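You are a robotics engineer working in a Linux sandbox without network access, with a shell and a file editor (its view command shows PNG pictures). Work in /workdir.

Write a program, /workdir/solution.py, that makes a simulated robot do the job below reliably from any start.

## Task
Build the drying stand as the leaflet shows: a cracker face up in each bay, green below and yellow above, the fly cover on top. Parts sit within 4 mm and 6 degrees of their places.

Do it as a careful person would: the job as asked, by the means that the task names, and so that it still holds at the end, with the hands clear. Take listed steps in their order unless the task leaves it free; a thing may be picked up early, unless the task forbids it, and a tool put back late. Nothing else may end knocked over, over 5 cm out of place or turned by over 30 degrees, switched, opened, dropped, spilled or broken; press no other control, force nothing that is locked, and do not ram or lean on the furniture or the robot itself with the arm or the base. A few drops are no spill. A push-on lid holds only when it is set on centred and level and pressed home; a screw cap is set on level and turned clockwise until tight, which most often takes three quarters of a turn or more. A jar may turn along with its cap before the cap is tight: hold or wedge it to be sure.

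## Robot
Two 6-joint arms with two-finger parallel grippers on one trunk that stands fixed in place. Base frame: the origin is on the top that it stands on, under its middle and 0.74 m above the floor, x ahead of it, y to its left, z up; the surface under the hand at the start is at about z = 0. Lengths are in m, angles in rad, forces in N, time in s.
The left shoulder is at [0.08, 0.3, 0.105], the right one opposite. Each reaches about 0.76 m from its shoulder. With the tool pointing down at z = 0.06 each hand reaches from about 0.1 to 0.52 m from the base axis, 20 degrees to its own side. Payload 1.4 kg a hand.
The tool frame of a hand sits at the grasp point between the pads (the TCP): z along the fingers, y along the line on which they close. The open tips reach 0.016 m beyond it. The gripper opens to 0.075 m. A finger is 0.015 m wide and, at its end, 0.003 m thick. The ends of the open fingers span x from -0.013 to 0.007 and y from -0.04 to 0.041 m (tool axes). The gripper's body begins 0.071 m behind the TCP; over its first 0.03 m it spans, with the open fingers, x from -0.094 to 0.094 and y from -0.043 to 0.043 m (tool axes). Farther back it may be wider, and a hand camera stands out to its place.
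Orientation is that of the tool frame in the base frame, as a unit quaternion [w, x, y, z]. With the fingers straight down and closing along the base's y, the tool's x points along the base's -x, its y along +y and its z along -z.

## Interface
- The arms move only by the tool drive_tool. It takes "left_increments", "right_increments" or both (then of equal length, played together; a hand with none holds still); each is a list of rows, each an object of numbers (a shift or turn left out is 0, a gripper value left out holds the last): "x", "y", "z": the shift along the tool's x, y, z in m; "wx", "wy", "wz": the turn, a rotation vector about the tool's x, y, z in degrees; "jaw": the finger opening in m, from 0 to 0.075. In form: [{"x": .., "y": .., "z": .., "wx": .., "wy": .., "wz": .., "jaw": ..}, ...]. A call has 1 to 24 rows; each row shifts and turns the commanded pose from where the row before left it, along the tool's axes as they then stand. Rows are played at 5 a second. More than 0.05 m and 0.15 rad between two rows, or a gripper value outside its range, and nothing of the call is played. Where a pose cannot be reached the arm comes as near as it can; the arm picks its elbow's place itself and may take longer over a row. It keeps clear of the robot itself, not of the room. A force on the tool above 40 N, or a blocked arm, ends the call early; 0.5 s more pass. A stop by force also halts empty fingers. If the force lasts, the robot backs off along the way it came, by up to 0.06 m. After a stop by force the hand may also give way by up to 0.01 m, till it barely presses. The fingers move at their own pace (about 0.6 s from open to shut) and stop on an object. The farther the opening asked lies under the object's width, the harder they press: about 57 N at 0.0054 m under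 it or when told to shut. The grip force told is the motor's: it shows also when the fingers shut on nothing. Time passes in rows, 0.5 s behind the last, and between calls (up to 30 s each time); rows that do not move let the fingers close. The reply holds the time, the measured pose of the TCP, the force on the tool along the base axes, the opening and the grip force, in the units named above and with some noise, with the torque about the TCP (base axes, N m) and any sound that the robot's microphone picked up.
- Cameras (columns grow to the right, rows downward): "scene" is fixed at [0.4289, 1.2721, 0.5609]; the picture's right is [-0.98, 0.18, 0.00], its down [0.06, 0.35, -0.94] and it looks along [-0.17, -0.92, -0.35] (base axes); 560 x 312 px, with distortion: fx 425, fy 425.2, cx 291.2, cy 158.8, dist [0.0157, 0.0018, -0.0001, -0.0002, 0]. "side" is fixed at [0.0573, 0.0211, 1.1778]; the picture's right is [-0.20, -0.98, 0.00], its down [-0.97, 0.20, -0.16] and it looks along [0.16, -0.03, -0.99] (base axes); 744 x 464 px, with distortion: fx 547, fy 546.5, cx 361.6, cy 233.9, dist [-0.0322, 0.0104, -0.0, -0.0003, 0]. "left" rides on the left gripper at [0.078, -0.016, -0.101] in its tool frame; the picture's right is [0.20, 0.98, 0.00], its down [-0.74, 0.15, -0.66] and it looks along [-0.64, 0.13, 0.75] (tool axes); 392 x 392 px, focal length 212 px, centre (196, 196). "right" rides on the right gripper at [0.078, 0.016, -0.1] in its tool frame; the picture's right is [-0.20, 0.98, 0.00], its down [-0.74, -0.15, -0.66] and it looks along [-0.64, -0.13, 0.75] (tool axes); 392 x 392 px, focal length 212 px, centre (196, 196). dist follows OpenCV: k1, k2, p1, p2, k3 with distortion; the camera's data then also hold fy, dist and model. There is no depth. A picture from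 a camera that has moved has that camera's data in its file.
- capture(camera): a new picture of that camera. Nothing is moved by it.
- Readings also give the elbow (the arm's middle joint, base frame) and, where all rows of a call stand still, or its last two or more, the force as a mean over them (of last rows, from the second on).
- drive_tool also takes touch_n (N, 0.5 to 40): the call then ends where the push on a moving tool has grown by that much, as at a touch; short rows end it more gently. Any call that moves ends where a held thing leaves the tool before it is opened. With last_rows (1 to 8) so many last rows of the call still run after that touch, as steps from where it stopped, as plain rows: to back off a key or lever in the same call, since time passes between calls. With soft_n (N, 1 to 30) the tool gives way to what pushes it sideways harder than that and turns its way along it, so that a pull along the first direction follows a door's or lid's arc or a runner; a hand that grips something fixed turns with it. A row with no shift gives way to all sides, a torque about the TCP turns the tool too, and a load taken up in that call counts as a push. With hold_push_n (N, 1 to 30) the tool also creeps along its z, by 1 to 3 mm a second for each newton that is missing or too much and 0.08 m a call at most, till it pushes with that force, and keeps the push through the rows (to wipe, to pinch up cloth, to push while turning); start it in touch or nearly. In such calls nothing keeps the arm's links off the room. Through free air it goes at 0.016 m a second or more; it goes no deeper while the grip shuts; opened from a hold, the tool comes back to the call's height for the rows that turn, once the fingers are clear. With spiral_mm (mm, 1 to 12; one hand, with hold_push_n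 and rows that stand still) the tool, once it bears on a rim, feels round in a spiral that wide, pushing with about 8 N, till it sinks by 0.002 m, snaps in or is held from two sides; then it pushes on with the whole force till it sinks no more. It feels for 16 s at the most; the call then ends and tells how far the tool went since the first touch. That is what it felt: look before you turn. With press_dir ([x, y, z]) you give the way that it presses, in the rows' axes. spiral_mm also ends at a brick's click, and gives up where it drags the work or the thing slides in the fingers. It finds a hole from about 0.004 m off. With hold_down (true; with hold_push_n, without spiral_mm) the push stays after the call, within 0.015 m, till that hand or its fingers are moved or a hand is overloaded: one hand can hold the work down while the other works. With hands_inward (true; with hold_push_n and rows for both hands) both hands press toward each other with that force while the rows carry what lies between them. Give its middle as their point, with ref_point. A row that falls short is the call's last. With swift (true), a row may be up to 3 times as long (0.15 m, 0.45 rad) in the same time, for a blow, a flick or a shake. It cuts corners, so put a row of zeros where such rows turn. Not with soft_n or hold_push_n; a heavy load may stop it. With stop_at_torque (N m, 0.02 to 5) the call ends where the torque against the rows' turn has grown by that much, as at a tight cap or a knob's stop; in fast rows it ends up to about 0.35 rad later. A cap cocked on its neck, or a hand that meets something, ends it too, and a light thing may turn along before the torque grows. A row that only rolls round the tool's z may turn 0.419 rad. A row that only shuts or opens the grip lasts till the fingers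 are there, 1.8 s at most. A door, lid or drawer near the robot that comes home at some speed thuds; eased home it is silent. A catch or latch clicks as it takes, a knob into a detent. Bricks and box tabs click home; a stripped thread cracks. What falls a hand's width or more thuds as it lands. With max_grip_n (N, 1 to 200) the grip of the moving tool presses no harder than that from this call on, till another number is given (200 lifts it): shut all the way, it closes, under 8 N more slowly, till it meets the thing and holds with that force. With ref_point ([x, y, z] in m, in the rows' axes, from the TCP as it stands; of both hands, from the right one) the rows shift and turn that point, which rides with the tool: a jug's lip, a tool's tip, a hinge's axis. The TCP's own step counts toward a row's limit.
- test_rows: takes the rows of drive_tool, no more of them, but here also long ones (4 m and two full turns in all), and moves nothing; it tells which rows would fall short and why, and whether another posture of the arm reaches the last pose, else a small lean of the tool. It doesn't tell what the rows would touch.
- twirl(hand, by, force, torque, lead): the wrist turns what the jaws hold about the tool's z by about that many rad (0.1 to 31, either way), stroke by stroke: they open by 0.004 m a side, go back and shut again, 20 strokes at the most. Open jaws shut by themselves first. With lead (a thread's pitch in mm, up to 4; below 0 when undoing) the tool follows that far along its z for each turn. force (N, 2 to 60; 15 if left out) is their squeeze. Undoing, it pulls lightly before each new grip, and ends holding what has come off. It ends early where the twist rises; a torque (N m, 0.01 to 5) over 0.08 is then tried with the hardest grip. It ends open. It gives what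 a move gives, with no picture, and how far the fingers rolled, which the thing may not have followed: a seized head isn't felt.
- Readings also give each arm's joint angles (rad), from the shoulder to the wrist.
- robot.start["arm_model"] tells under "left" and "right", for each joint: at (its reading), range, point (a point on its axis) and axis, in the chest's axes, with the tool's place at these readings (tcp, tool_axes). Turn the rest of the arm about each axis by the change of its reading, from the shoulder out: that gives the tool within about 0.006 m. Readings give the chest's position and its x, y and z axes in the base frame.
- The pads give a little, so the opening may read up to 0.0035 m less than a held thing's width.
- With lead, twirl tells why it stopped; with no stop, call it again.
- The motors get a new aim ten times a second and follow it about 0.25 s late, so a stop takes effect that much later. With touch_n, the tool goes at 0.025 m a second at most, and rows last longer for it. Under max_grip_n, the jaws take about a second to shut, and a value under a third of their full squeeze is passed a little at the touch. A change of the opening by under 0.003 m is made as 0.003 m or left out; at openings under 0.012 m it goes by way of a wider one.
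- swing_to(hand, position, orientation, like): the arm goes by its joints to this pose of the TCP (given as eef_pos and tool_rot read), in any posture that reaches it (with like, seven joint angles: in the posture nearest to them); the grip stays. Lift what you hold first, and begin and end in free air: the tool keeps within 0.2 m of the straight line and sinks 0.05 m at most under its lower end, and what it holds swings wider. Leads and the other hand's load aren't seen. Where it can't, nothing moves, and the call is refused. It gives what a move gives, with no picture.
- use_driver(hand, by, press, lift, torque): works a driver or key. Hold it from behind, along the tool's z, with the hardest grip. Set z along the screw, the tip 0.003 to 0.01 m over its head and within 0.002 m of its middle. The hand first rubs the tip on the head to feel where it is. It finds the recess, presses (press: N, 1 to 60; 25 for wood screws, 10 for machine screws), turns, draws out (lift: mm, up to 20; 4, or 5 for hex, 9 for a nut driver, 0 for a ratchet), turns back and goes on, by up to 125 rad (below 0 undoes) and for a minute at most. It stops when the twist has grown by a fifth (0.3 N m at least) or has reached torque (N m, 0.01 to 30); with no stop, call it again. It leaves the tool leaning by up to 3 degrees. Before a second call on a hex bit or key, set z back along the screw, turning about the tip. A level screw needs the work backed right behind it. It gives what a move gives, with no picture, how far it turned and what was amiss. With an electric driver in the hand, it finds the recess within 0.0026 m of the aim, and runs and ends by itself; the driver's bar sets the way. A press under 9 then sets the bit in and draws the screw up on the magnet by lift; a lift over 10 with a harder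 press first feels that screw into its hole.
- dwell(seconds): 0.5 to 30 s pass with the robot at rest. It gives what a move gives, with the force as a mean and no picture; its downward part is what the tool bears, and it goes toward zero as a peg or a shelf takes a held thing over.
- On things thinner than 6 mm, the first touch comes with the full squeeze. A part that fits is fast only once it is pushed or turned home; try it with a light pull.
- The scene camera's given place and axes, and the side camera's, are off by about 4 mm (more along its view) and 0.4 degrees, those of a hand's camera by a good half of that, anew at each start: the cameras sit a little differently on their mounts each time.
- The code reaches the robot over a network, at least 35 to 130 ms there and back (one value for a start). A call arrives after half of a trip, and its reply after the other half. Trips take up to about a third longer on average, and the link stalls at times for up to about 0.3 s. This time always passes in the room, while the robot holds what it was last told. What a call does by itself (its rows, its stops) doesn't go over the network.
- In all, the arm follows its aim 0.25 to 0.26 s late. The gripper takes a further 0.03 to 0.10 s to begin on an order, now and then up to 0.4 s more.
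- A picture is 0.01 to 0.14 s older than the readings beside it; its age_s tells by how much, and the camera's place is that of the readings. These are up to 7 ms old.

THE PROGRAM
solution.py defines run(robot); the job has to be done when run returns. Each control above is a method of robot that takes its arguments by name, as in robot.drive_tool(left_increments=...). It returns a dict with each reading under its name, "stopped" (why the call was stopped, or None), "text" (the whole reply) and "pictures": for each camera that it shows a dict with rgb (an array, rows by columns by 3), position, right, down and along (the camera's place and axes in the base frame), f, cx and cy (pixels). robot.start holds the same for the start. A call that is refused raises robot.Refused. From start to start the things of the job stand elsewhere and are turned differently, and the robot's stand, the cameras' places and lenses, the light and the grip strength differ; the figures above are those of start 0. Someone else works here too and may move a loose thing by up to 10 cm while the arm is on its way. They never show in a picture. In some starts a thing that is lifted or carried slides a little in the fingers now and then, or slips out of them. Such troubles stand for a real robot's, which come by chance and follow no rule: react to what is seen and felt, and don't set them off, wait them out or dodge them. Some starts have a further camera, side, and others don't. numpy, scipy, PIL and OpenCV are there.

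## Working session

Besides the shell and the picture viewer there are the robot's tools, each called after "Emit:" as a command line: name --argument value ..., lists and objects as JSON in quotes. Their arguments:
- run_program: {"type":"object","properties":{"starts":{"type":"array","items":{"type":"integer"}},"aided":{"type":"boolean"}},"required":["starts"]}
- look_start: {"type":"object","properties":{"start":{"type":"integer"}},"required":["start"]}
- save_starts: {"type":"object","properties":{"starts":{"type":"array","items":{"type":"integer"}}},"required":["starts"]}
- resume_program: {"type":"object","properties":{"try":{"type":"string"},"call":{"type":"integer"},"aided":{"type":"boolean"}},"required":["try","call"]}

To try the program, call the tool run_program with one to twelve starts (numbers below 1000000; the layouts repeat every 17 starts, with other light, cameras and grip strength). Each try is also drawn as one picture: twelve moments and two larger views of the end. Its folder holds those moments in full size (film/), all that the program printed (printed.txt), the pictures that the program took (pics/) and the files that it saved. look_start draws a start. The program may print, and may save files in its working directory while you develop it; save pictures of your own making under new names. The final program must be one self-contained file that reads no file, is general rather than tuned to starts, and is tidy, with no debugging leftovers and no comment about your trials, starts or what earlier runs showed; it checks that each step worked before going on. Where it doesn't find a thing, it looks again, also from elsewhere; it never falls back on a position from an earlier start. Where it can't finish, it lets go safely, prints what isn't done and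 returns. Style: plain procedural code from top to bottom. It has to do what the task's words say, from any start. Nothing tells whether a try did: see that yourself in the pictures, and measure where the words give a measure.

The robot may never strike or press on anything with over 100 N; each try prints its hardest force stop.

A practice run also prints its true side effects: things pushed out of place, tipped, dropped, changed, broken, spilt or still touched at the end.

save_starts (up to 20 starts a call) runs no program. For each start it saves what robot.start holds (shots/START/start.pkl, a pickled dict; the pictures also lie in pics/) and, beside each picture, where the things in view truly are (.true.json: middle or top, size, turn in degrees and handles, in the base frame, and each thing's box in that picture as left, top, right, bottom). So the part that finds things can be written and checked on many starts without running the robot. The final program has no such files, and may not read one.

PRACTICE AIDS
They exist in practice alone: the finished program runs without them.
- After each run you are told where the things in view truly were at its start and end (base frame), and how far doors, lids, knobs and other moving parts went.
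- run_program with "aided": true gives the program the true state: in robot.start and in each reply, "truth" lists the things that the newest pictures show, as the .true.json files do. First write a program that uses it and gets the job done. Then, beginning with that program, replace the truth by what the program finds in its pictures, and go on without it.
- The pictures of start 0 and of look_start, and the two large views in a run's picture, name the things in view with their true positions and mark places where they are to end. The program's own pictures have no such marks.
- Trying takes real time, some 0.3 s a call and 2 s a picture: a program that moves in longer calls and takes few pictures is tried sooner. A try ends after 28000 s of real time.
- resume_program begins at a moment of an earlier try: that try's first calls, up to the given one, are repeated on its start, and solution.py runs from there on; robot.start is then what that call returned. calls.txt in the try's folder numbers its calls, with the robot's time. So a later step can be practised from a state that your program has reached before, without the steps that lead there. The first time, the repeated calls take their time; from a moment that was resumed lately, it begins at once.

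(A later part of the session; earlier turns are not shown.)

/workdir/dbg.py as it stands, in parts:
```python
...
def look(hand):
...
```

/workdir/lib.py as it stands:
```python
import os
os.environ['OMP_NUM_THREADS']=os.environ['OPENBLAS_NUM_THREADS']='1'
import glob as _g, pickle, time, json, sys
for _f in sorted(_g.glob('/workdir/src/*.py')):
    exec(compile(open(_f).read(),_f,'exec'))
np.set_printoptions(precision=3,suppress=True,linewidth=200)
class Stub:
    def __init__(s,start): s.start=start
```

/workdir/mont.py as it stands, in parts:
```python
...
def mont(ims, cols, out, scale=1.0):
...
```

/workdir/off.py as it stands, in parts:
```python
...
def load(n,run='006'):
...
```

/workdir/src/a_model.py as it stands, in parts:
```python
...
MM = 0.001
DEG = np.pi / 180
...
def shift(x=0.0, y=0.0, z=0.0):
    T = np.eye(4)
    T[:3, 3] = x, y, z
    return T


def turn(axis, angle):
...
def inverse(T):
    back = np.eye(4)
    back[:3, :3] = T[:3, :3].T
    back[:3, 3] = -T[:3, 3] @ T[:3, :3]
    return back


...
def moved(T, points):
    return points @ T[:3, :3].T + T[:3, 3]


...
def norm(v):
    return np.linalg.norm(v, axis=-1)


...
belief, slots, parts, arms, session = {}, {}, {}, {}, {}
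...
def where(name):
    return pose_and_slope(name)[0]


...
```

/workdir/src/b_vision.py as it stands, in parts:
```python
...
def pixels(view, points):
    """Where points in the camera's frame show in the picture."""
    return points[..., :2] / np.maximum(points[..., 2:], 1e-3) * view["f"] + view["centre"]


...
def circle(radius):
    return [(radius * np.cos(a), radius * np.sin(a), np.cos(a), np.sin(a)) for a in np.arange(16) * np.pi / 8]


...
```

```bash
cd /workdir && grep -n "" runs/007_start0/log.txt | awk -F: '$1>=480' | grep -v "travel\|set_jaw" | sed -n '1,120p' | cut -c1-200
```

```text
480:427 t529   glide l by (0.0,0.0,12.0) err (-1.2,-0.4,-1.7) (-0.08,0.14,0.12) F (-2,0,-1) jaw 53.3 
481:428 t531   glide l by (0.0,0.0,36.0) err (0.8,0.3,0.1) (0.01,-0.00,-0.03) F (0,1,-2) jaw 53.3 
482:429 t531 look 155 l green 1 63/0.87 d(-1.3,0.1,2.2) r(-0.1,0.0,-0.1) truth[0.243, 0.401, 0.059] err(-1.6,2.6,2.5) tilt 13.1/13 absent 
483:429 t531 << take green 1 left lean7 spin9 jaw75 room45 q(0.2,-0.2,2.4,0.8,-0.1,1.1) -> True cpu1.5
484:429 t531 >> leave green 1 left lean7 spin0 jaw62 room45 q(-0.7,0.4,1.6,1.3,-0.1,0.8)
487:433 t542 look 156 r green 1 14/0.57 d(0.1,-0.9,-3.1) r(0.0,0.0,0.1) truth[0.326, 0.151, 0.107] err(-0.5,2.6,0.2) tilt 0.3/1 absent post 1 10/0.10,post 3 25/0.57,yellow 1 18/0.41
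488:434 t542 look 157 l green 1 55/0.74 d(0.1,-0.2,1.1) r(-0.1,-0.0,0.0) truth[0.326, 0.151, 0.107] err(-0.4,2.5,1.3) tilt 0.3/1 absent cover 98/0.37
489:435 t545   glide l by (-1.0,0.7,-20.7) err (0.4,0.1,-1.5) (0.10,0.08,-0.02) F (-4,2,-2) jaw 53.3 
490:436 t546   glide l by (-0.4,-0.1,1.5) err (-0.2,-0.2,-0.7) (0.18,0.01,0.05) F (0,0,0) jaw 53.3 
491:437 t546 look 158 r green 1 14/0.58 d(-0.2,-0.0,-0.7) r(0.1,0.1,0.0) truth[0.324, 0.152, 0.086] err(0.1,1.9,0.2) tilt 0.3/1 absent yellow 1 18/0.43
492:438 t546 look 159 l green 1 64/0.74 d(0.0,0.1,0.4) r(-0.1,0.0,-0.1) truth[0.324, 0.152, 0.086] err(0.1,2.0,0.6) tilt 0.2/1 absent cover 98/0.43
493:439 t548   glide l by (0.4,0.1,-7.0) err (0.3,-0.7,2.3) (0.00,-0.01,-0.09) F (-1,0,-1) jaw 53.3 
494:440 t549   glide l by (-0.3,0.7,-2.3) err (0.5,-0.4,-0.3) (0.01,-0.17,-0.10) F (0,-1,1) jaw 53.3 
495:441 t549 look 160 r green 1 14/0.56 d(-0.5,0.2,-0.2) r(0.1,0.1,-0.0) truth[0.324, 0.152, 0.078] err(0.6,1.9,1.1) tilt 0.2/0 absent post 3 22/0.55,yellow 1 18/0.41
496:442 t549 look 161 l green 1 64/0.81 d(-0.5,0.2,0.4) r(-0.1,0.1,0.1) truth[0.324, 0.152, 0.078] err(0.1,2.2,1.5) tilt 0.1/0 absent post 3 23/0.56,cover 101/0.46
497:443 t551   glide l by (0.5,-0.1,-9.6) err (0.8,-0.5,2.5) (-0.21,-0.40,-0.00) F (-1,0,0) jaw 53.3 
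498:444 t552   glide l by (-0.8,0.5,-2.5) err (-0.1,0.4,-1.4) (0.02,-0.13,-0.04) F (-0,-1,1) jaw 53.3 
499:445 t552 look 162 r green 1 12/0.46 d(-0.2,-0.1,-0.2) r(0.0,0.0,-0.0) truth[0.324, 0.152, 0.067] err(0.3,2.4,1.3) tilt 0.2/0 absent post 3 19/0.58,green 0 23/0.44,yellow 1 18/0.40
500:446 t552 look 163 l green 1 63/0.84 d(-0.5,0.2,0.1) r(-0.1,0.1,0.0) truth[0.324, 0.152, 0.067] err(-0.3,2.6,1.4) tilt 0.0/0 absent base 36/0.33,cover 100/0.46
501:447 t554   glide l by (0.8,-0.5,-4.3) err (0.2,-0.1,3.6) (-0.14,-0.24,-0.03) F (-0,-1,3) jaw 53.3 
502:448 t555   glide l by (-0.2,0.1,-3.6) err (0.7,-0.3,3.4) (-0.21,-0.34,0.00) F (0,-1,5) jaw 53.3 
503:449 t555 look 164 r green 1 11/0.63 d(0.0,-0.0,-0.1) r(0.0,-0.0,-0.0) truth[0.325, 0.152, 0.066] err(0.2,1.7,1.4) tilt 0.4/0 absent post 3 19/0.53,yellow 1 18/0.40
504:450 t555 look 165 l green 1 63/0.84 d(-0.7,0.5,0.1) r(0.1,0.2,-0.0) truth[0.325, 0.152, 0.066] err(-0.8,2.2,1.5) tilt 0.2/0 absent base 34/0.46,cover 101/0.45
506:452 t558   glide l by (0.0,0.0,20.0) err (0.5,-0.1,-6.0) (0.63,0.68,-0.12) F (-0,1,-0) jaw 62.4 
507:453 t560   glide l by (0.0,0.0,28.0) err (0.3,0.0,-2.1) (0.14,0.32,-0.07) F (-1,0,-1) jaw 62.4 
508:454 t560 look 166 r green 1 9/0.34 d(-0.0,0.0,0.0) r(-0.0,0.0,-0.0) truth[0.325, 0.152, 0.066] err(-0.8,2.2,-2.4) tilt 0.0/0 absent post 1 15/0.11,post 3 24/0.54,yellow 1 18/0.39
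509:455 t560 look 167 l green 1 71/0.67 d(0.7,-1.0,0.1) r(-0.0,-0.0,0.0) truth[0.325, 0.152, 0.066] err(0.0,1.2,-2.3) tilt 0.0/0 absent cover 97/0.44
510:455 t560 << leave green 1 left lean7 spin0 jaw62 room45 q(-0.7,0.4,1.6,1.3,-0.1,0.8) -> True cpu5.8
511:455 t560 << misplacement green 1 -> (0.9,0.1) cpu0.0
512:455 t560 << install ['green 1'] -> green 1 cpu7.9
513:455 t560 >> install ['red']
514:455 t560 << plan_move  -> True cpu0.1
515:455 t560 >> take red right lean-22 spin1 jaw26 room45 q(-0.1,0.2,2.0,0.6,0.2,0.5)
520:460 t571 look 168 r red 222/0.93 d(0.1,-0.8,0.0) r(0.0,0.0,-0.0) truth[0.383, -0.375, 0.008] err(-0.5,-0.0,0.0) tilt 0.0/0 yaw-0.5 absent 
521:461 t572   glide r by (0.3,-5.6,-21.9) err (-0.4,-0.8,0.8) (-0.02,0.19,-0.41) F (-2,-1,-0) jaw 26.0 
522:462 t572 look 169 r red 192/0.89 d(0.0,0.3,0.0) r(0.0,0.0,0.0) truth[0.383, -0.375, 0.008] err(-0.5,0.2,0.0) tilt 0.0/0 yaw-0.5 absent 
523:463 t574   glide r by (0.2,1.3,-11.3) err (1.2,-1.6,-1.0) (-0.20,-0.13,-0.47) F (-3,-0,-1) jaw 26.0 
524:464 t574   glide r by (-1.2,1.6,1.0) err (-0.3,0.1,-1.1) (0.27,0.24,0.32) F (1,-1,0) jaw 26.0 
525:465 t574 look 170 r red 187/0.82 d(0.0,0.1,0.0) r(0.0,0.0,0.0) truth[0.383, -0.375, 0.008] err(-0.5,0.4,0.0) tilt 0.0/0 yaw-0.5 absent 
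526:466 t576   glide r by (0.3,0.1,-13.0) err (-0.1,-0.9,2.2) (-0.27,-0.31,0.12) F (0,-0,0) jaw 26.0 
527:467 t577   glide r by (0.1,0.9,-2.2) err (-0.5,-0.5,-0.1) (-0.13,0.14,0.13) F (0,-1,0) jaw 26.0 
528:468 t577 look 171 r red 175/0.74 d(-0.1,0.0,0.0) r(0.0,0.0,-0.0) truth[0.383, -0.375, 0.008] err(-0.6,0.4,0.0) tilt 0.0/0 yaw-0.5 absent 
530:470 t580   glide r by (0.0,0.0,12.0) err (-4.3,0.4,-7.8) (0.10,1.54,0.04) F (-0,0,-1) jaw 7.3 
531:471 t582   glide r by (0.0,0.0,36.0) err (0.5,0.4,0.3) (0.09,-0.16,-0.08) F (-2,1,-2) jaw 7.3 
532:472 t582 look 172 r red 145/0.75 d(-0.1,-0.3,-0.3) r(-0.2,0.2,0.0) truth[0.379, -0.373, 0.049] err(-0.7,-1.0,-0.4) tilt 1.6/1 yaw-0.6 absent 
533:472 t582 << take red right lean-22 spin1 jaw26 room45 q(-0.1,0.2,2.0,0.6,0.2,0.5) -> True cpu0.6
534:472 t582 >> leave red right lean-22 spin0 jaw26 room45 q(1.0,0.5,1.2,1.2,-0.3,-0.6)
537:476 t594 look 173 l red 161/0.93 d(-0.3,-1.1,-0.2) r(0.6,0.3,0.3) truth[0.329, 0.074, 0.166] err(-0.1,-1.5,-2.1) tilt 0.3/0 yaw0.2 absent 
538:477 t594 look 174 r red 142/0.94 d(-0.5,1.1,1.1) r(-0.2,0.3,-0.0) truth[0.329, 0.074, 0.166] err(-0.6,-0.4,-1.0) tilt 0.3/0 yaw0.1 absent 
539:478 t596   glide r by (-1.5,1.6,-10.2) err (-0.0,1.0,-2.8) (-0.54,0.22,0.49) F (3,3,1) jaw 7.3 
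540:479 t598   glide r by (0.0,-1.0,2.8) err (-0.8,0.9,-1.9) (-0.13,0.19,0.38) F (1,1,-1) jaw 7.3 
541:480 t598   glide r by (0.8,-0.9,1.9) err (-0.6,0.2,0.9) (0.13,-0.14,-0.03) F (1,2,-1) jaw 7.3 
542:481 t598 look 175 l red 159/0.94 d(-0.0,-0.2,-0.3) r(0.1,0.1,-0.0) truth[0.327, 0.075, 0.156] err(-0.6,0.1,-0.3) tilt 0.2/0 yaw-0.1 absent 
543:482 t598 look 176 r red 142/0.93 d(0.1,0.2,0.3) r(-0.1,0.0,-0.1) truth[0.327, 0.075, 0.156] err(-0.4,0.3,0.0) tilt 0.1/0 yaw-0.2 absent 
544:483 t600   glide r by (0.4,-0.4,-9.0) err (-0.9,-0.4,1.0) (0.13,-0.03,-0.04) F (2,1,-0) jaw 7.3 
545:484 t601   glide r by (0.9,0.4,-1.0) err (-1.1,-0.5,0.9) (0.06,0.06,-0.03) F (-2,-1,-2) jaw 7.3 
546:485 t602   glide r by (1.1,0.5,-0.9) err (-0.4,-0.4,1.1) (0.14,-0.02,-0.04) F (-1,-2,-2) jaw 7.3 
547:486 t602 look 177 l red 156/0.91 d(-0.1,0.0,-0.0) r(0.1,-0.0,0.0) truth[0.327, 0.075, 0.149] err(-0.5,-0.3,-0.9) tilt 0.2/0 yaw-0.1 absent cover 19/0.47
548:487 t602 look 178 r red 135/0.92 d(0.2,0.3,0.6) r(-0.1,0.1,-0.2) truth[0.327, 0.075, 0.149] err(-0.4,0.0,-0.3) tilt 0.2/0 yaw-0.2 absent 
549:488 t604   glide r by (0.4,-0.1,-11.6) err (0.5,1.1,-1.5) (-0.13,0.14,0.20) F (2,1,0) jaw 7.3 
550:489 t605   glide r by (-0.5,-1.1,1.5) err (0.9,0.5,-1.1) (-0.14,0.14,0.21) F (0,1,-2) jaw 7.3 
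551:490 t605 look 179 l red 153/0.96 d(-0.1,0.1,-0.5) r(-0.1,0.0,0.0) truth[0.328, 0.076, 0.136] err(-0.3,-0.1,-0.6) tilt 0.3/0 yaw0.2 absent 
552:491 t605 look 180 r red 125/0.94 d(0.2,0.1,0.4) r(-0.0,-0.0,-0.1) truth[0.328, 0.076, 0.136] err(-0.0,-0.0,-0.2) tilt 0.3/0 yaw0.1 absent 
553:492 t607   glide r by (-1.0,-1.0,-4.7) err (0.1,-0.6,-0.2) (0.12,-0.12,0.10) F (2,2,0) jaw 7.3 
554:493 t607 look 181 l red 150/0.96 d(-0.1,-0.0,-0.3) r(0.1,0.0,0.0) truth[0.327, 0.074, 0.132] err(-0.0,0.5,-1.2) tilt 0.2/0 yaw0.1 absent 
555:494 t607 look 182 r red 118/0.92 d(0.3,-0.1,0.5) r(-0.1,-0.0,-0.1) truth[0.327, 0.074, 0.132] err(0.2,0.4,-0.7) tilt 0.1/0 yaw0.0 absent 
556:495 t609   glide r by (-0.2,0.6,-5.8) err (0.0,-1.0,0.1) (-0.11,0.00,0.07) F (0,0,-0) jaw 7.3 
557:496 t610   glide r by (-0.0,1.0,-0.1) err (0.3,-0.4,1.2) (0.13,-0.11,0.14) F (-1,-1,-2) jaw 7.3 
558:497 t610 look 183 l red 146/0.95 d(0.0,-0.0,-0.2) r(-0.0,0.0,-0.0) truth[0.327, 0.075, 0.127] err(0.3,-0.2,-0.5) tilt 0.1/0 yaw0.1 absent 
559:498 t610 look 184 r red 118/0.94 d(0.2,0.2,0.3) r(-0.1,0.0,-0.1) truth[0.327, 0.075, 0.127] err(0.5,-0.0,-0.2) tilt 0.1/0 yaw-0.0 absent 
560:499 t612   glide r by (-0.5,0.0,-7.3) err (0.8,0.9,-0.4) (0.10,-0.12,0.10) F (-3,-4,-4) jaw 7.3 
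561:500 t612   glide r by (-0.8,-0.9,0.4) err (-0.0,0.4,-0.4) (0.19,-0.02,0.11) F (2,2,1) jaw 7.3 
562:501 t612 look 185 l red 139/0.97 d(0.5,-0.1,0.2) r(0.2,-0.0,-0.1) truth[0.328, 0.075, 0.12] err(-0.6,0.5,-0.6) tilt 0.4/0 yaw-0.0 absent 
563:502 t612 look 186 r red 118/0.92 d(0.4,0.2,0.7) r(-0.0,-0.1,-0.1) truth[0.328, 0.075, 0.12] err(-0.1,0.7,0.1) tilt 0.4/0 yaw-0.1 absent 
565:504 t616   glide r by (0.0,0.0,20.0) err (-0.1,-0.2,3.5) (0.42,-0.37,-0.15) F (-1,-2,-2) jaw 26.2 
566:505 t618   glide r by (0.0,0.0,28.0) err (-0.5,-0.2,0.4) (-0.01,0.00,0.01) F (-1,-1,-1) jaw 26.2 
567:506 t618 look 187 l red 173/0.95 d(-0.0,-0.2,0.0) r(0.3,0.2,0.1) truth[0.328, 0.075, 0.12] err(-0.1,0.5,-1.0) tilt 0.3/0 yaw0.0 absent 
568:507 t618 look 188 r red 176/0.87 d(-0.3,0.5,0.5) r(0.0,0.3,0.1) truth[0.328, 0.075, 0.12] err(-0.3,1.0,-0.5) tilt 0.6/0 yaw0.1 absent 
569:507 t618 << leave red right lean-22 spin0 jaw26 room45 q(1.0,0.5,1.2,1.2,-0.3,-0.6) -> True cpu5.8
570:507 t618 << misplacement red -> (1.3,0.6) cpu0.0
571:507 t618 << install ['red'] -> red cpu6.5
572:507 t618 >> install ['yellow 0', 'yellow 1', 'yellow 2']
573:507 t618 << plan_move  -> True cpu1.3
574:507 t618 >> take yellow 2 left lean-22 spin1 jaw75 room45 q(-0.2,0.6,1.4,1.0,0.1,1.1)
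578:511 t631 look 189 l yellow 2 68/0.91 d(0.6,0.2,0.0) r(-0.0,-0.0,-0.0) truth[0.483, 0.237, 0.012] err(-0.1,0.5,0.1) tilt 12.1/12 absent 
579:512 t633   glide l by (3.0,0.3,-21.7) err (1.7,-1.1,1.1) (0.23,-0.23,0.02) F (1,0,1) jaw 75.0 
580:513 t633 look 190 l yellow 2 71/0.83 d(0.1,0.1,0.0) r(-0.0,-0.0,-0.0) truth[0.483, 0.237, 0.012] err(-0.0,0.6,0.1) tilt 12.1/12 absent base 33/0.51
581:514 t634   glide l by (-1.3,1.2,-10.8) err (1.5,0.2,1.7) (0.03,-0.17,0.04) F (-0,0,-0) jaw 75.0 
582:515 t636   glide l by (-1.5,-0.2,-1.7) err (-0.5,0.1,-1.8) (-0.04,0.32,0.11) F (1,1,-0) jaw 75.0 
583:516 t636   glide l by (0.5,-0.1,1.8) err (-0.9,0.3,-3.0) (-0.01,0.15,0.10) F (6,-1,1) jaw 75.0 
584:517 t637   glide l by (0.9,-0.3,3.0) err (-1.0,0.2,-2.3) (-0.04,0.32,0.14) F (-0,1,-1) jaw 75.0 
585:518 t638   glide l by (1.0,-0.2,2.3) err (1.2,-0.4,1.1) (-0.19,-0.15,-0.30) F (1,-0,-1) jaw 75.0 
586:519 t638 look 191 l yellow 2 71/0.71 d(-0.0,-0.0,0.0) r(-0.0,-0.0,-0.0) truth[0.483, 0.237, 0.012] err(-0.1,0.6,0.1) tilt 12.1/12 absent 
587:520 t640   glide l by (-0.5,0.0,-14.9) err (1.3,-0.1,5.4) (-0.22,-0.44,-0.06) F (0,-0,0) jaw 75.0 
588:521 t641   glide l by (-1.3,0.1,-5.4) err (0.1,0.3,0.3) (-0.15,-0.35,-0.05) F (-4,-0,-1) jaw 75.0 
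589:522 t641 look 192 l yellow 2 73/0.78 d(0.1,0.0,0.0) r(-0.0,-0.1,-0.0) truth[0.483, 0.237, 0.012] err(-0.1,0.7,0.1) tilt 12.0/12 absent base 26/0.53,cover 45/0.47
591:524 t646   glide l by (0.0,0.0,12.0) err (-1.8,0.5,-6.6) (0.08,0.65,-0.10) F (-4,1,-2) jaw 53.1 
592:525 t647   glide l by (0.0,0.0,36.0) err (0.4,-0.2,-0.9) (-0.00,-0.00,0.04) F (0,-0,-1) jaw 53.1 
593:526 t647 look 193 l yellow 2 60/0.71 d(-1.0,-0.5,0.2) r(0.1,0.1,-0.1) truth[0.481, 0.237, 0.052] err(-0.2,0.6,0.8) tilt 12.0/12 absent 
594:526 t647 << take yellow 2 left lean-22 spin1 jaw75 room45 q(-0.2,0.6,1.4,1.0,0.1,1.1) -> True cpu1.0
595:526 t647 >> leave yellow 0 left lean-22 spin3 jaw62 room45 q(-0.8,0.4,1.4,1.1,-0.0,-0.1)
598:531 t658 look 194 r yellow 2 27/0.86 d(0.2,0.2,-0.3) r(-0.1,-0.1,0.1) truth[0.332, -0.001, 0.164] err(-1.0,0.2,0.7) tilt 0.4/1 absent 
599:532 t658 look 195 l yellow 2 61/0.80 d(-0.2,0.2,-0.2) r(-0.1,0.1,0.1) truth[0.332, -0.001, 0.164] err(-1.2,0.4,0.5) tilt 0.5/1 absent 
600:533 t660   glide l by (-0.4,-1.4,-21.1) err (0.2,0.2,0.7) (-0.06,-0.05,0.22) F (-1,1,-1) jaw 53.1 
601:534 t660 look 196 r yellow 2 25/0.89 d(-0.2,-0.3,0.4) r(-0.0,-0.2,-0.1) truth[0.332, -0.003, 0.144] err(-1.5,0.9,0.4) tilt 0.1/1 absent 
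602:535 t660 look 197 l yellow 2 61/0.79 d(-0.6,-0.0,-0.0) r(-0.0,-0.1,0.0) truth[0.332, -0.003, 0.144] err(-2.1,0.9,0.4) tilt 0.1/1 absent 
603:536 t662   glide l by (0.5,0.1,-8.9) err (-0.6,0.0,2.1) (0.12,-0.03,0.03) F (1,0,1) jaw 53.1 
604:537 t662   glide l by (0.6,-0.0,-2.1) err (-0.0,-0.6,1.7) (-0.09,-0.19,0.13) F (0,1,2) jaw 53.1 
605:538 t664   glide l by (0.0,0.6,-1.7) err (-0.1,-0.5,-1.2) (0.12,-0.03,-0.07) F (-1,0,-0) jaw 53.1 
606:539 t664   glide l by (0.1,0.5,1.2) err (-0.1,-0.5,-1.2) (0.12,-0.03,-0.06) F (0,0,-0) jaw 53.1 
607:540 t666   glide l by (0.1,0.5,1.2) err (-0.1,-0.1,-1.3) (0.22,-0.07,-0.08) F (-1,1,-0) jaw 53.1 
608:541 t666   glide l by (0.1,0.1,1.3) err (-0.5,-0.5,-0.2) (-0.03,0.13,-0.26) F (-0,1,-1) jaw 53.1 
609:542 t666 look 198 r yellow 2 25/0.86 d(-0.1,-0.2,0.3) r(-0.1,-0.1,-0.0) truth[0.332, -0.003, 0.135] err(-2.2,0.3,0.6) tilt 0.2/1 absent 
610:543 t666 look 199 l yellow 2 61/0.83 d(-0.2,0.5,0.1) r(0.0,-0.0,0.1) truth[0.332, -0.003, 0.135] err(-2.4,0.8,0.7) tilt 0.2/1 absent 
611:544 t668   glide l by (0.8,0.3,-9.8) err (0.2,-0.5,0.3) (-0.05,-0.11,0.03) F (3,-5,2) jaw 53.1 
612:545 t668 look 200 r yellow 2 23/0.76 d(-0.1,-0.3,0.2) r(-0.1,-0.1,-0.0) truth[0.332, -0.004, 0.125] err(-1.5,1.3,1.4) tilt 0.1/1 absent 
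613:546 t668 look 201 l yellow 2 61/0.77 d(-0.5,-0.2,-0.3) r(-0.0,0.1,-0.1) truth[0.332, -0.004, 0.125] err(-1.9,1.1,1.1) tilt 0.1/1 absent 
614:547 t670   glide l by (0.4,1.0,-6.0) err (0.6,-0.4,2.9) (-0.42,-0.46,-0.13) F (-1,0,1) jaw 53.1 
615:548 t671   glide l by (-0.6,0.4,-2.9) err (0.6,-0.4,3.0) (-0.44,-0.43,0.06) F (-1,1,1) jaw 53.1 
616:549 t671 look 202 r yellow 2 23/0.86 d(0.1,-0.2,0.1) r(-0.1,-0.1,-0.0) truth[0.333, -0.003, 0.122] err(-1.9,0.4,1.2) tilt 0.7/1 absent 
```

View /workdir/runs/007_start0/film.png

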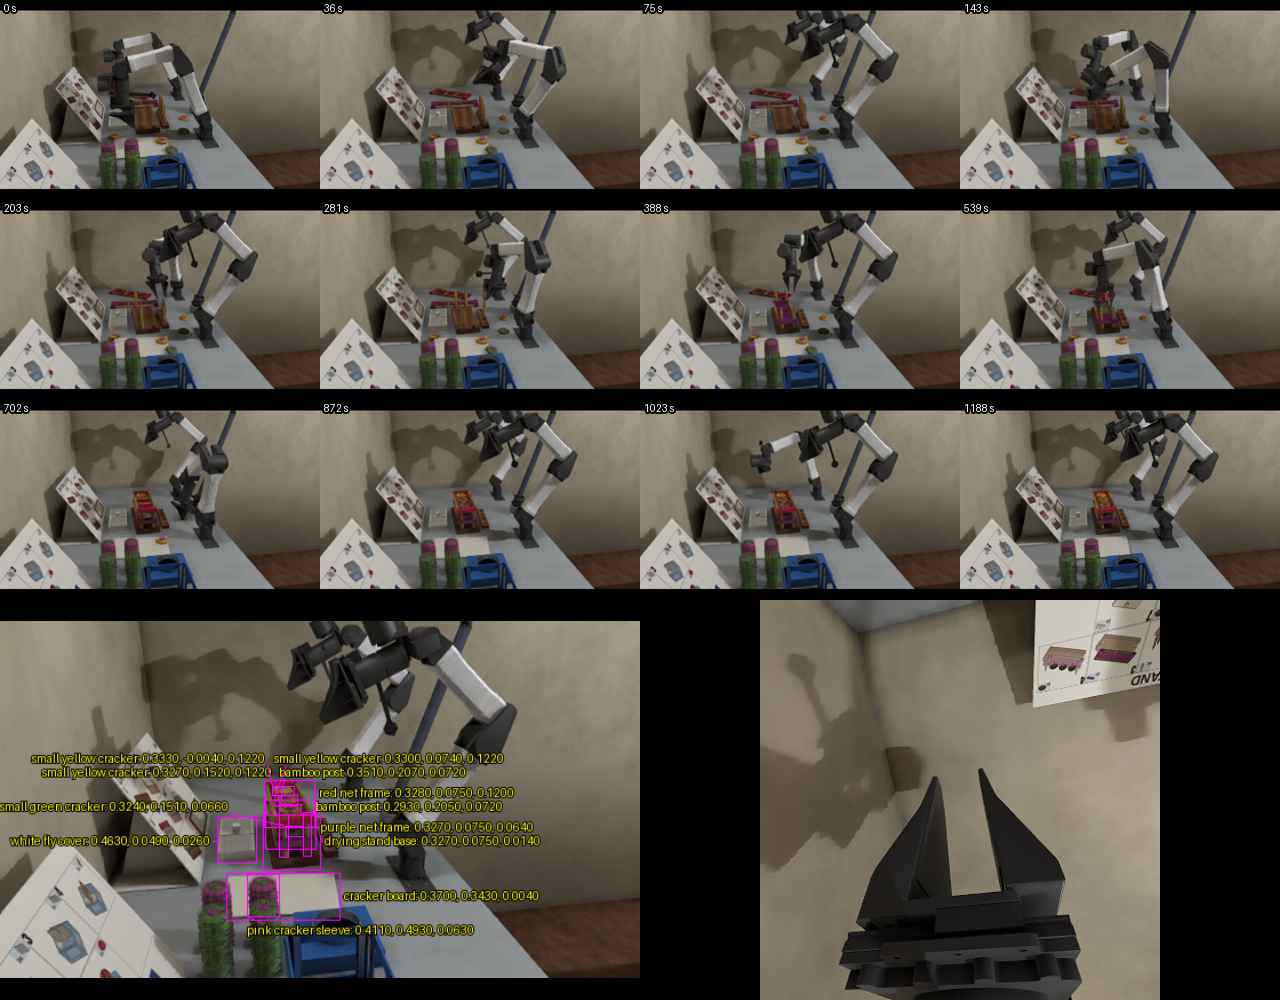

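```bash
cd /workdir && grep -n "cover" runs/007_start0/log.txt | grep -v "absent cover\|,cover" | sed -n '1,24p' | cut -c1-200; cat mont.py; cat zoom.py
```

```text
41:38 t75 << look_for cover -> True cpu0.6
726:644 t790 >> install ['cover']
728:644 t790 >> take cover left lean-30 spin13 jaw44 room45 q(-0.5,0.6,1.3,0.9,0.4,0.7)
733:651 t803 look 240 l cover 98/0.83 d(1.5,0.0,0.0) r(0.0,0.0,-0.2) truth[0.465, 0.049, 0.026] err(-0.1,0.6,0.0) tilt 0.0/0 yaw-0.6 absent base 39/0.44,post 0 26/0.59,green 2 16/0.38
735:653 t805 look 241 l cover 96/0.88 d(-0.2,0.1,0.0) r(0.0,0.0,0.1) truth[0.465, 0.049, 0.026] err(-0.3,0.6,0.0) tilt 0.0/0 yaw-0.5 absent base 42/0.48,post 0 35/0.57,green 2 12/0.31
737:655 t806 look 242 l cover 98/0.80 d(-0.2,0.1,0.0) r(0.0,0.0,0.1) truth[0.465, 0.049, 0.026] err(-0.5,0.7,0.0) tilt 0.0/0 yaw-0.4 absent base 44/0.51,post 0 37/0.58,red 23/0.51
739:657 t808 look 243 l cover 119/0.80 d(-0.1,0.1,0.0) r(0.0,0.0,0.0) truth[0.465, 0.049, 0.026] err(-0.6,0.9,0.0) tilt 0.0/0 yaw-0.4 absent base 45/0.48,red 15/0.46
743:660 t813 << take cover left lean-30 spin13 jaw44 room45 q(-0.5,0.6,1.3,0.9,0.4,0.7) -> False cpu0.8
744:660 t813 >> search cover
746:663 t819 look 244 l cover - d(0.0,0.0,0.0) r(0.0,0.0,0.0) truth[0.465, 0.049, 0.026] err(-477.0,-48.9,-1000.0) tilt 0.0/0 yaw-89.8 absent 
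749:666 t827 look 245 r cover - d(0.0,0.0,0.0) r(0.0,0.0,0.0) truth[0.465, 0.049, 0.026] err(-477.0,-49.0,-1000.0) tilt 0.0/0 yaw-89.8 absent 
751:667 t831 << look_for cover -> True cpu0.4
752:667 t831 << search cover -> True cpu1.4
754:667 t831 >> take cover left lean-30 spin13 jaw44 room45 q(-0.5,0.6,1.3,0.9,0.4,0.7)
757:670 t837 look 246 l cover 131/0.89 d(0.4,-0.1,0.0) r(0.0,0.0,-0.1) truth[0.465, 0.049, 0.026] err(-0.1,0.2,0.0) tilt 0.0/0 yaw-0.4 absent base 39/0.47,post 0 24/0.44,green 2 20/0.40
759:672 t839 look 247 l cover 97/0.94 d(-0.2,0.0,0.0) r(0.0,0.0,0.0) truth[0.465, 0.049, 0.026] err(-0.3,0.2,0.0) tilt 0.0/0 yaw-0.3 absent base 41/0.47,post 0 35/0.58,green 2 12/0.35
765:678 t844 look 248 l cover 125/0.78 d(0.0,0.1,0.0) r(0.0,0.0,0.0) truth[0.465, 0.049, 0.026] err(-0.3,0.3,0.0) tilt 0.0/0 yaw-0.3 absent base 43/0.49,post 0 37/0.47,red 25/0.41
771:684 t849 look 249 l cover 122/0.79 d(-0.0,0.1,0.0) r(0.0,0.0,0.0) truth[0.465, 0.049, 0.026] err(-0.3,0.3,0.0) tilt 0.0/0 yaw-0.3 absent base 46/0.52,red 11/0.59
775:687 t855 << take cover left lean-30 spin13 jaw44 room45 q(-0.5,0.6,1.3,0.9,0.4,0.7) -> False cpu0.8
776:687 t855 >> search cover
778:689 t858 look 250 l cover - d(0.0,0.0,0.0) r(0.0,0.0,0.0) truth[0.464, 0.049, 0.026] err(-476.1,-48.8,-1000.0) tilt 0.0/0 yaw-89.8 absent 
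781:692 t868 look 251 r cover - d(0.0,0.0,0.0) r(0.0,0.0,0.0) truth[0.464, 0.049, 0.026] err(-476.0,-48.8,-1000.0) tilt 0.0/0 yaw-89.8 absent 
783:693 t872 << look_for cover -> True cpu0.3
784:693 t872 << search cover -> True cpu1.2
import sys, cv2, numpy as np
def mont(ims, cols, out, scale=1.0):
    ims=[cv2.imread(i) if isinstance(i,str) else i for i in ims]
    ims=[cv2.resize(i,None,fx=scale,fy=scale,interpolation=cv2.INTER_CUBIC if scale>1 else cv2.INTER_AREA) for i in ims]
    h=max(i.shape[0] for i in ims); w=max(i.shape[1] for i in ims)
    rows=(len(ims)+cols-1)//cols
    M=np.zeros((rows*h,cols*w,3),np.uint8)
    for k,i in enumerate(ims):
        r,c=divmod(k,cols); M[r*h:r*h+i.shape[0],c*w:c*w+i.shape[1]]=i
    cv2.imwrite(out,M)
if __name__=='__main__':
    mont(sys.argv[4:],int(sys.argv[2]),sys.argv[1],float(sys.argv[3]))
import cv2,numpy as np
def zoom(rgb,x0,y0,x1,y1,k,step=20,gamma=1.0):
    im=(255*(rgb[y0:y1,x0:x1,::-1]/255.)**gamma).astype(np.uint8)
    im=cv2.resize(im,None,fx=k,fy=k,interpolation=cv2.INTER_CUBIC)
    if step:
      for x in range(-(-x0//step)*step,x1,step):
        X=int((x-x0+0.5)*k); im[::6,X]=(0,255,255); cv2.putText(im,str(x),(X+2,12),0,0.4,(0,255,255),1)
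      for y in range(-(-y0//step)*step,y1,step):
        Y=int((y-y0+0.5)*k); im[Y,::6]=(0,255,255); cv2.putText(im,str(y),(2,Y-2),0,0.4,(0,255,255),1)
    return im
```

```bash
cd /workdir && python3 mont.py v/m.png 2 0.9 runs/007_start0/o240.jpg runs/007_start0/o243.jpg runs/007_start0/o239.jpg runs/007_start0/o238.jpg
```

```text
(no output)
```

View /workdir/v/m.png

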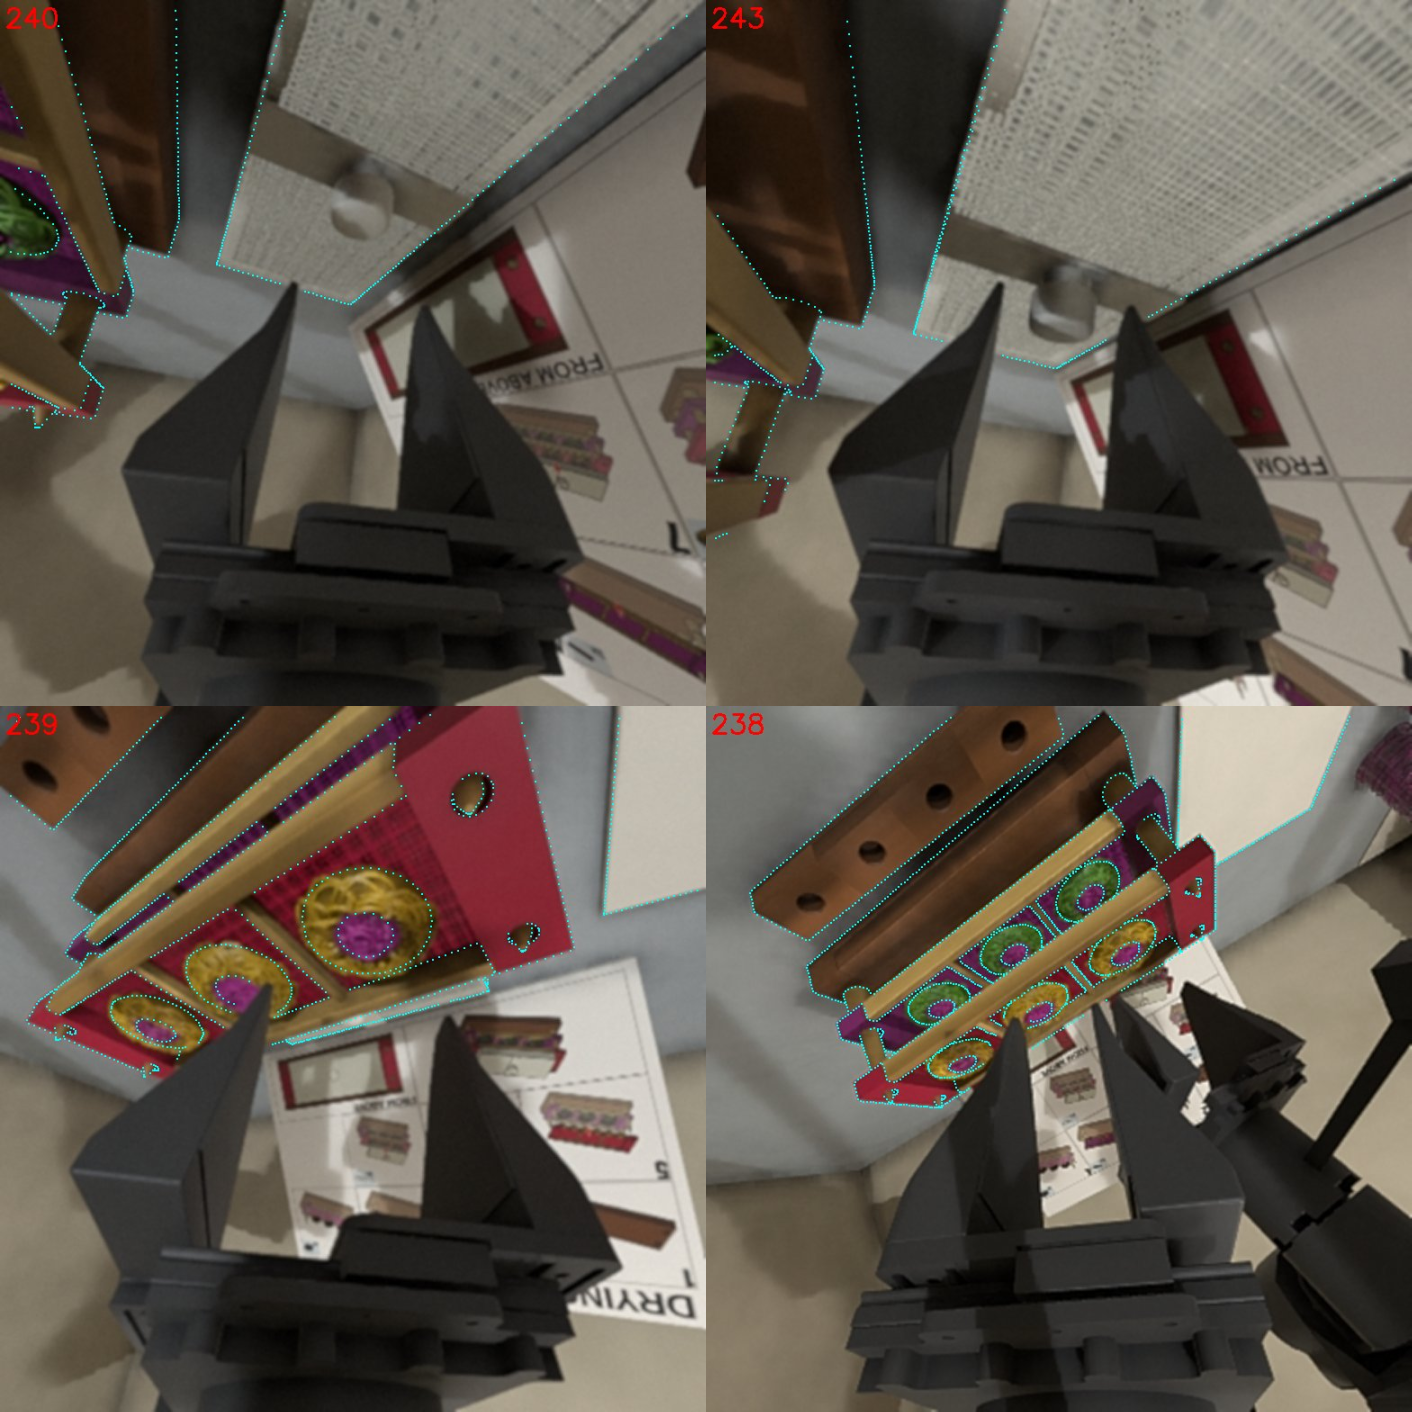

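```bash
cd /workdir && grep "look [0-9]* . \(green\|yellow\)\|set_jaw . 0 \|set_jaw . 62\|>> take\|>> leave" runs/007_start0/log.txt | sed -n '11,200p' | awk '/>> take/{print substr($0,1,70);next} /set_jaw/{print "   "$4,$5,$6;next} />> leave/{next} {e="";for(i=1;i<=NF;i++) if($i ~ /^err/) e=$i; printf "%s:%s%s ", $4,$5,substr(e,4)}' | fold -w 230; sed -n 1,60p shots/0/pics/000_side.true.json 2>/dev/null | head -c 900
```

```text
   set_jaw l 0
241 t313 >> take purple right lean-22 spin1 jaw26 room55 q(0.5,0.2,2.0
   set_jaw r 0
310 t388 >> take green 2 left lean-30 spin1 jaw75 room45 q(0.2,0.7,1.3
117:l(0.7,1.2,0.8) 118:l(0.5,1.2,1.0) 119:l(0.4,1.1,1.1) 120:l(0.2,1.1,1.3)    set_jaw l 0
121:l(0.2,0.8,2.0) 122:r(-0.9,-0.0,-0.5) 123:l(-0.8,0.2,-0.4) 124:r(-0.4,0.7,-0.4) 125:l(-0.7,0.5,-0.3) 126:r(-0.1,-0.0,0.1) 127:l(-0.8,0.0,0.1) 128:r(-0.3,0.9,-0.7) 129:l(-0.8,0.5,-0.3) 130:r(-0.8,0.3,0.1) 131:l(-1.2,0.2,0.3)    
set_jaw l 62
132:r(-1.1,1.3,-2.5) 133:l(-1.2,0.1,-2.1) 360 t445 >> take green 0 right lean-30 spin9 jaw75 room45 q(1.3,0.9,0.
134:r(1.9,-0.3,0.3) 135:r(2.0,-0.4,0.3) 136:r(2.1,-0.5,0.3) 137:r(2.2,-0.5,0.4)    set_jaw r 0
138:r(2.6,-0.8,0.9) 139:l(-1.9,-1.3,-0.4) 140:r(-2.1,-0.6,0.8) 141:l(-1.1,-0.2,-0.1) 142:r(-1.3,-0.2,0.6) 143:l(-0.6,0.2,-0.2) 144:r(-0.7,0.1,0.3) 145:l(-1.1,0.7,-0.8) 146:r(-1.0,0.8,-0.3) 147:l(-0.8,-0.2,-0.4) 148:r(-0.9,-0.1,0.3
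)    set_jaw r 62
149:l(-1.3,-1.8,-2.4) 150:r(-0.6,0.5,-1.9) 411 t506 >> take green 1 left lean7 spin9 jaw75 room45 q(0.2,-0.2,2.4,
151:l(1.1,2.0,0.6) 152:l(1.0,2.2,0.7) 153:l(1.0,2.3,0.8) 154:l(0.9,2.4,0.8)    set_jaw l 0
155:l(-1.6,2.6,2.5) 156:r(-0.5,2.6,0.2) 157:l(-0.4,2.5,1.3) 158:r(0.1,1.9,0.2) 159:l(0.1,2.0,0.6) 160:r(0.6,1.9,1.1) 161:l(0.1,2.2,1.5) 162:r(0.3,2.4,1.3) 163:l(-0.3,2.6,1.4) 164:r(0.2,1.7,1.4) 165:l(-0.8,2.2,1.5)    set_jaw l 62
166:r(-0.8,2.2,-2.4) 167:l(0.0,1.2,-2.3) 455 t560 >> take red right lean-22 spin1 jaw26 room45 q(-0.1,0.2,2.0,0
   set_jaw r 0
507 t618 >> take yellow 2 left lean-22 spin1 jaw75 room45 q(-0.2,0.6,1
189:l(-0.1,0.5,0.1) 190:l(-0.0,0.6,0.1) 191:l(-0.1,0.6,0.1) 192:l(-0.1,0.7,0.1)    set_jaw l 0
193:l(-0.2,0.6,0.8) 194:r(-1.0,0.2,0.7) 195:l(-1.2,0.4,0.5) 196:r(-1.5,0.9,0.4) 197:l(-2.1,0.9,0.4) 198:r(-2.2,0.3,0.6) 199:l(-2.4,0.8,0.7) 200:r(-1.5,1.3,1.4) 201:l(-1.9,1.1,1.1) 202:r(-1.9,0.4,1.2) 203:l(-2.1,0.3,1.2)    set_jaw
 l 62
204:r(0.3,0.1,-2.3) 205:l(-0.0,-0.6,-2.2) 555 t676 >> take yellow 0 left lean-22 spin22 jaw75 room45 q(-1.4,-0.2
206:l(-1.6,1.7,-0.8) 207:l(-1.7,1.7,-0.8) 208:l(-1.7,1.6,-0.7) 209:l(-1.7,1.7,-0.7)    set_jaw l 0
210:l(-1.5,1.6,0.0) 211:r(-0.9,0.4,-0.6) 212:l(-1.0,0.5,-0.4) 213:r(-0.7,0.6,-0.2) 214:l(-0.8,0.6,0.1) 215:r(-1.4,0.7,-0.3) 216:l(-1.7,0.7,-0.3) 217:r(-1.3,1.2,-0.3) 218:l(-1.5,1.1,-0.3) 219:r(-1.1,0.7,-0.4) 220:l(-1.2,0.7,-0.0)  
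  set_jaw l 62
221:r(-1.8,1.8,-2.3) 222:l(-1.3,1.0,-2.1) 603 t737 >> take yellow 1 left lean-22 spin20 jaw75 room45 q(0.2,-0.2,
223:l(-0.0,0.3,0.7) 224:l(-0.2,0.5,0.7) 225:l(-0.3,0.5,0.7) 226:l(-0.4,0.6,0.7)    set_jaw l 0
227:l(-1.0,1.5,1.9) 228:r(-0.2,-0.1,0.8) 229:l(-1.7,0.8,1.6) 230:r(-2.0,1.4,1.7) 231:l(-2.4,1.6,2.0) 232:r(-2.3,0.7,1.5) 233:l(-2.4,1.0,1.6) 234:r(-2.4,1.0,1.0) 235:l(-2.7,1.3,1.2) 236:r(-2.3,1.2,1.4) 237:l(-2.7,1.6,1.5)    set_ja
w l 62
238:r(0.4,0.5,-2.1) 239:l(0.3,-0.3,-2.0) 644 t790 >> take cover left lean-30 spin13 jaw44 room45 q(-0.5,0.6,1.3
   set_jaw l 0
667 t831 >> take cover left lean-30 spin13 jaw44 room45 q(-0.5,0.6,1.3
   set_jaw l 0
693 t872 >> take cover left lean-30 spin13 jaw44 room45 q(-0.5,0.6,1.3
   set_jaw l 0
715 t910 >> take cover left lean-30 spin13 jaw44 room45 q(-0.5,0.6,1.3
   set_jaw l 0
776 t1048 >> take cover left lean-30 spin13 jaw44 room45 q(-0.5,0.6,1.
   set_jaw l 0
800 t1088 >> take cover left lean-30 spin13 jaw44 room45 q(-0.5,0.6,1.
   set_jaw l 0
821 t1126 >> take cover left lean-30 spin13 jaw44 room45 q(-0.5,0.6,1.
   set_jaw l 0
848 t1168 >> take cover left lean-30 spin13 jaw44 room45 q(-0.5,0.6,1.
   set_jaw l 0
{"time_s": 0.0, "things": [{"name": "drying stand base", "centre": [0.327, 0.075, 0.014], "size": [0.292, 0.116, 0.028], "yaw": -88.0, "tilt": 0, "foot_top_z": [0.0, 0.028], "box": [244, 163, 388, 247]}, {"name": "bamboo post", "centre": [0.229, 0.156, 0.069], "size": [0.021, 0.021, 0.127], "yaw": -91.0, "tilt": 0, "foot_top_z": [0.005, 0.132], "box": [277, 248, 292, 262]}, {"name": "bamboo post", "centre": [0.228, 0.101, 0.069], "size": [0.021, 0.021, 0.127], "yaw": -91.0, "tilt": 0, "foot_top_z": [0.005, 0.132], "box": [304, 242, 317, 257]}, {"name": "bamboo post", "centre": [0.227, 0.046, 0.069], "size":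 [0.021, 0.021, 0.127], "yaw": -91.0, "tilt": 0, "foot_top_z": [0.005, 0.132], "box": [331, 237, 342, 252]}, {"name": "bamboo post", "centre": [0.226, -0.009, 0.069], "size": [0.021, 0.021, 0.127], "yaw": -91.0, "tilt": 0, "foot_top_z": [0.005, 0.132], "box": [357, 232, 368, 247]}, {"n
```

```bash
cd /workdir && cat > st.py <<'E'
exec(open('/workdir/off.py').read())
def state(run,n):
    st,pic,hand,focus,truth=pickle.load(open(f'/workdir/runs/{run}/s{n:03d}.pkl','rb'))
    for a,b in zip((belief,slots,parts,arms,session),pickle.loads(st)): a.clear(); a.update(b)
    class R:
        def capture(s,camera): return dict(pictures={camera:pic})
    session['robot']=R()
    return pic,hand,focus,truth
def truth_frame(truth,base_t):
    B=where('base'); yaw=np.arctan2(B[1,0],B[0,0]); d=(base_t['yaw']*DEG-yaw+np.pi/2)%np.pi-np.pi/2
    return shift(*base_t['centre'][:2])@turn(Z,d)@shift(*-B[:2,3])
E
cat > t11.py <<'E'
exec(open('st.py').read())
base_t=dict(centre=[0.327,0.075,0.014],yaw=-88)
ims=[]
for n in (117,134,151,189,206,223,133,150,167,205,222,239):
    pic,hand,focus,truth=state('007_start0',n); v=look(hand)
    M=truth_frame(truth,base_t); T=M@where(focus); c=moved(T,np.array([0,0,0.006]))
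    t=min([t for t in truth if 'small' in t['name']],key=lambda t:norm(c-t['centre']))
    print(n,focus,t)
    P=T.copy(); P[:3,3]+=t['centre']-c
    P=P@turn(Z,t['yaw']*DEG-np.arctan2(P[1,0],P[0,0]))
    g=np.arange(-36,36,0.2)*MM
    pts=np.stack(np.meshgrid(g,g,[0.009]),-1)[:,:,0]
    px=pixels(v,moved(inverse(M@v['pose'])@P,pts)).astype(np.float32)
    im=cv2.remap(np.ascontiguousarray(pic['rgb'][...,::-1]),px[...,0],px[...,1],cv2.INTER_CUBIC)
    im=(255*(im/255)**0.7).astype(np.uint8)
    cv2.circle(im,(180,180),int(27.5*5),(255,255,0),1); cv2.circle(im,(180,180),2,(255,255,0),1); cv2.putText(im,str(n),(3,20),0,.7,(0,0,255),2)
    ims.append(im)
mont(ims,3,'v/m.png')
E
python3 t11.py | cut -c1-250
```

```text
117 green 2 {'name': 'small green cracker', 'centre': [0.502, 0.386, 0.013], 'size': [0.055, 0.055, 0.012], 'yaw': 159.0, 'tilt': 15, 'foot_top_z': [-0.002, 0.027]}
134 green 0 {'name': 'small green cracker', 'centre': [0.148, 0.231, 0.006], 'size': [0.055, 0.055, 0.012], 'yaw': 118.0, 'tilt': 0, 'foot_top_z': [0.0, 0.012]}
151 green 1 {'name': 'small green cracker', 'centre': [0.242, 0.401, 0.012], 'size': [0.055, 0.055, 0.012], 'yaw': -59.0, 'tilt': 13, 'foot_top_z': [-0.002, 0.026]}
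189 yellow 2 {'name': 'small yellow cracker', 'centre': [0.483, 0.237, 0.012], 'size': [0.055, 0.055, 0.012], 'yaw': 117.0, 'tilt': 12, 'foot_top_z': [-0.002, 0.025]}
206 yellow 0 {'name': 'small yellow cracker', 'centre': [0.108, 0.08, 0.006], 'size': [0.055, 0.055, 0.012], 'yaw': 12.0, 'tilt': 0, 'foot_top_z': [0.0, 0.012]}
223 yellow 1 {'name': 'small yellow cracker', 'centre': [0.27, 0.32, 0.014], 'size': [0.055, 0.055, 0.012], 'yaw': 174.0, 'tilt': 0, 'foot_top_z': [0.008, 0.02]}
133 green 2 {'name': 'small green cracker', 'centre': [0.333, -0.003, 0.066], 'size': [0.055, 0.055, 0.012], 'yaw': 62.0, 'tilt': 0, 'foot_top_z': [0.06, 0.072]}
150 green 0 {'name': 'small green cracker', 'centre': [0.329, 0.078, 0.066], 'size': [0.055, 0.055, 0.012], 'yaw': 31.0, 'tilt': 0, 'foot_top_z': [0.06, 0.072]}
167 green 1 {'name': 'small green cracker', 'centre': [0.325, 0.152, 0.066], 'size': [0.055, 0.055, 0.012], 'yaw': -96.0, 'tilt': 0, 'foot_top_z': [0.06, 0.072]}
205 yellow 2 {'name': 'small yellow cracker', 'centre': [0.333, -0.003, 0.122], 'size': [0.055, 0.055, 0.012], 'yaw': 151.0, 'tilt': 0, 'foot_top_z': [0.116, 0.128]}
222 yellow 0 {'name': 'small yellow cracker', 'centre': [0.33, 0.074, 0.122], 'size': [0.055, 0.055, 0.012], 'yaw': -1.0, 'tilt': 0, 'foot_top_z': [0.116, 0.128]}
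239 yellow 1 {'name': 'small yellow cracker', 'centre': [0.327, 0.152, 0.122], 'size': [0.055, 0.055, 0.012], 'yaw': -169.0, 'tilt': 0, 'foot_top_z': [0.116, 0.128]}
```

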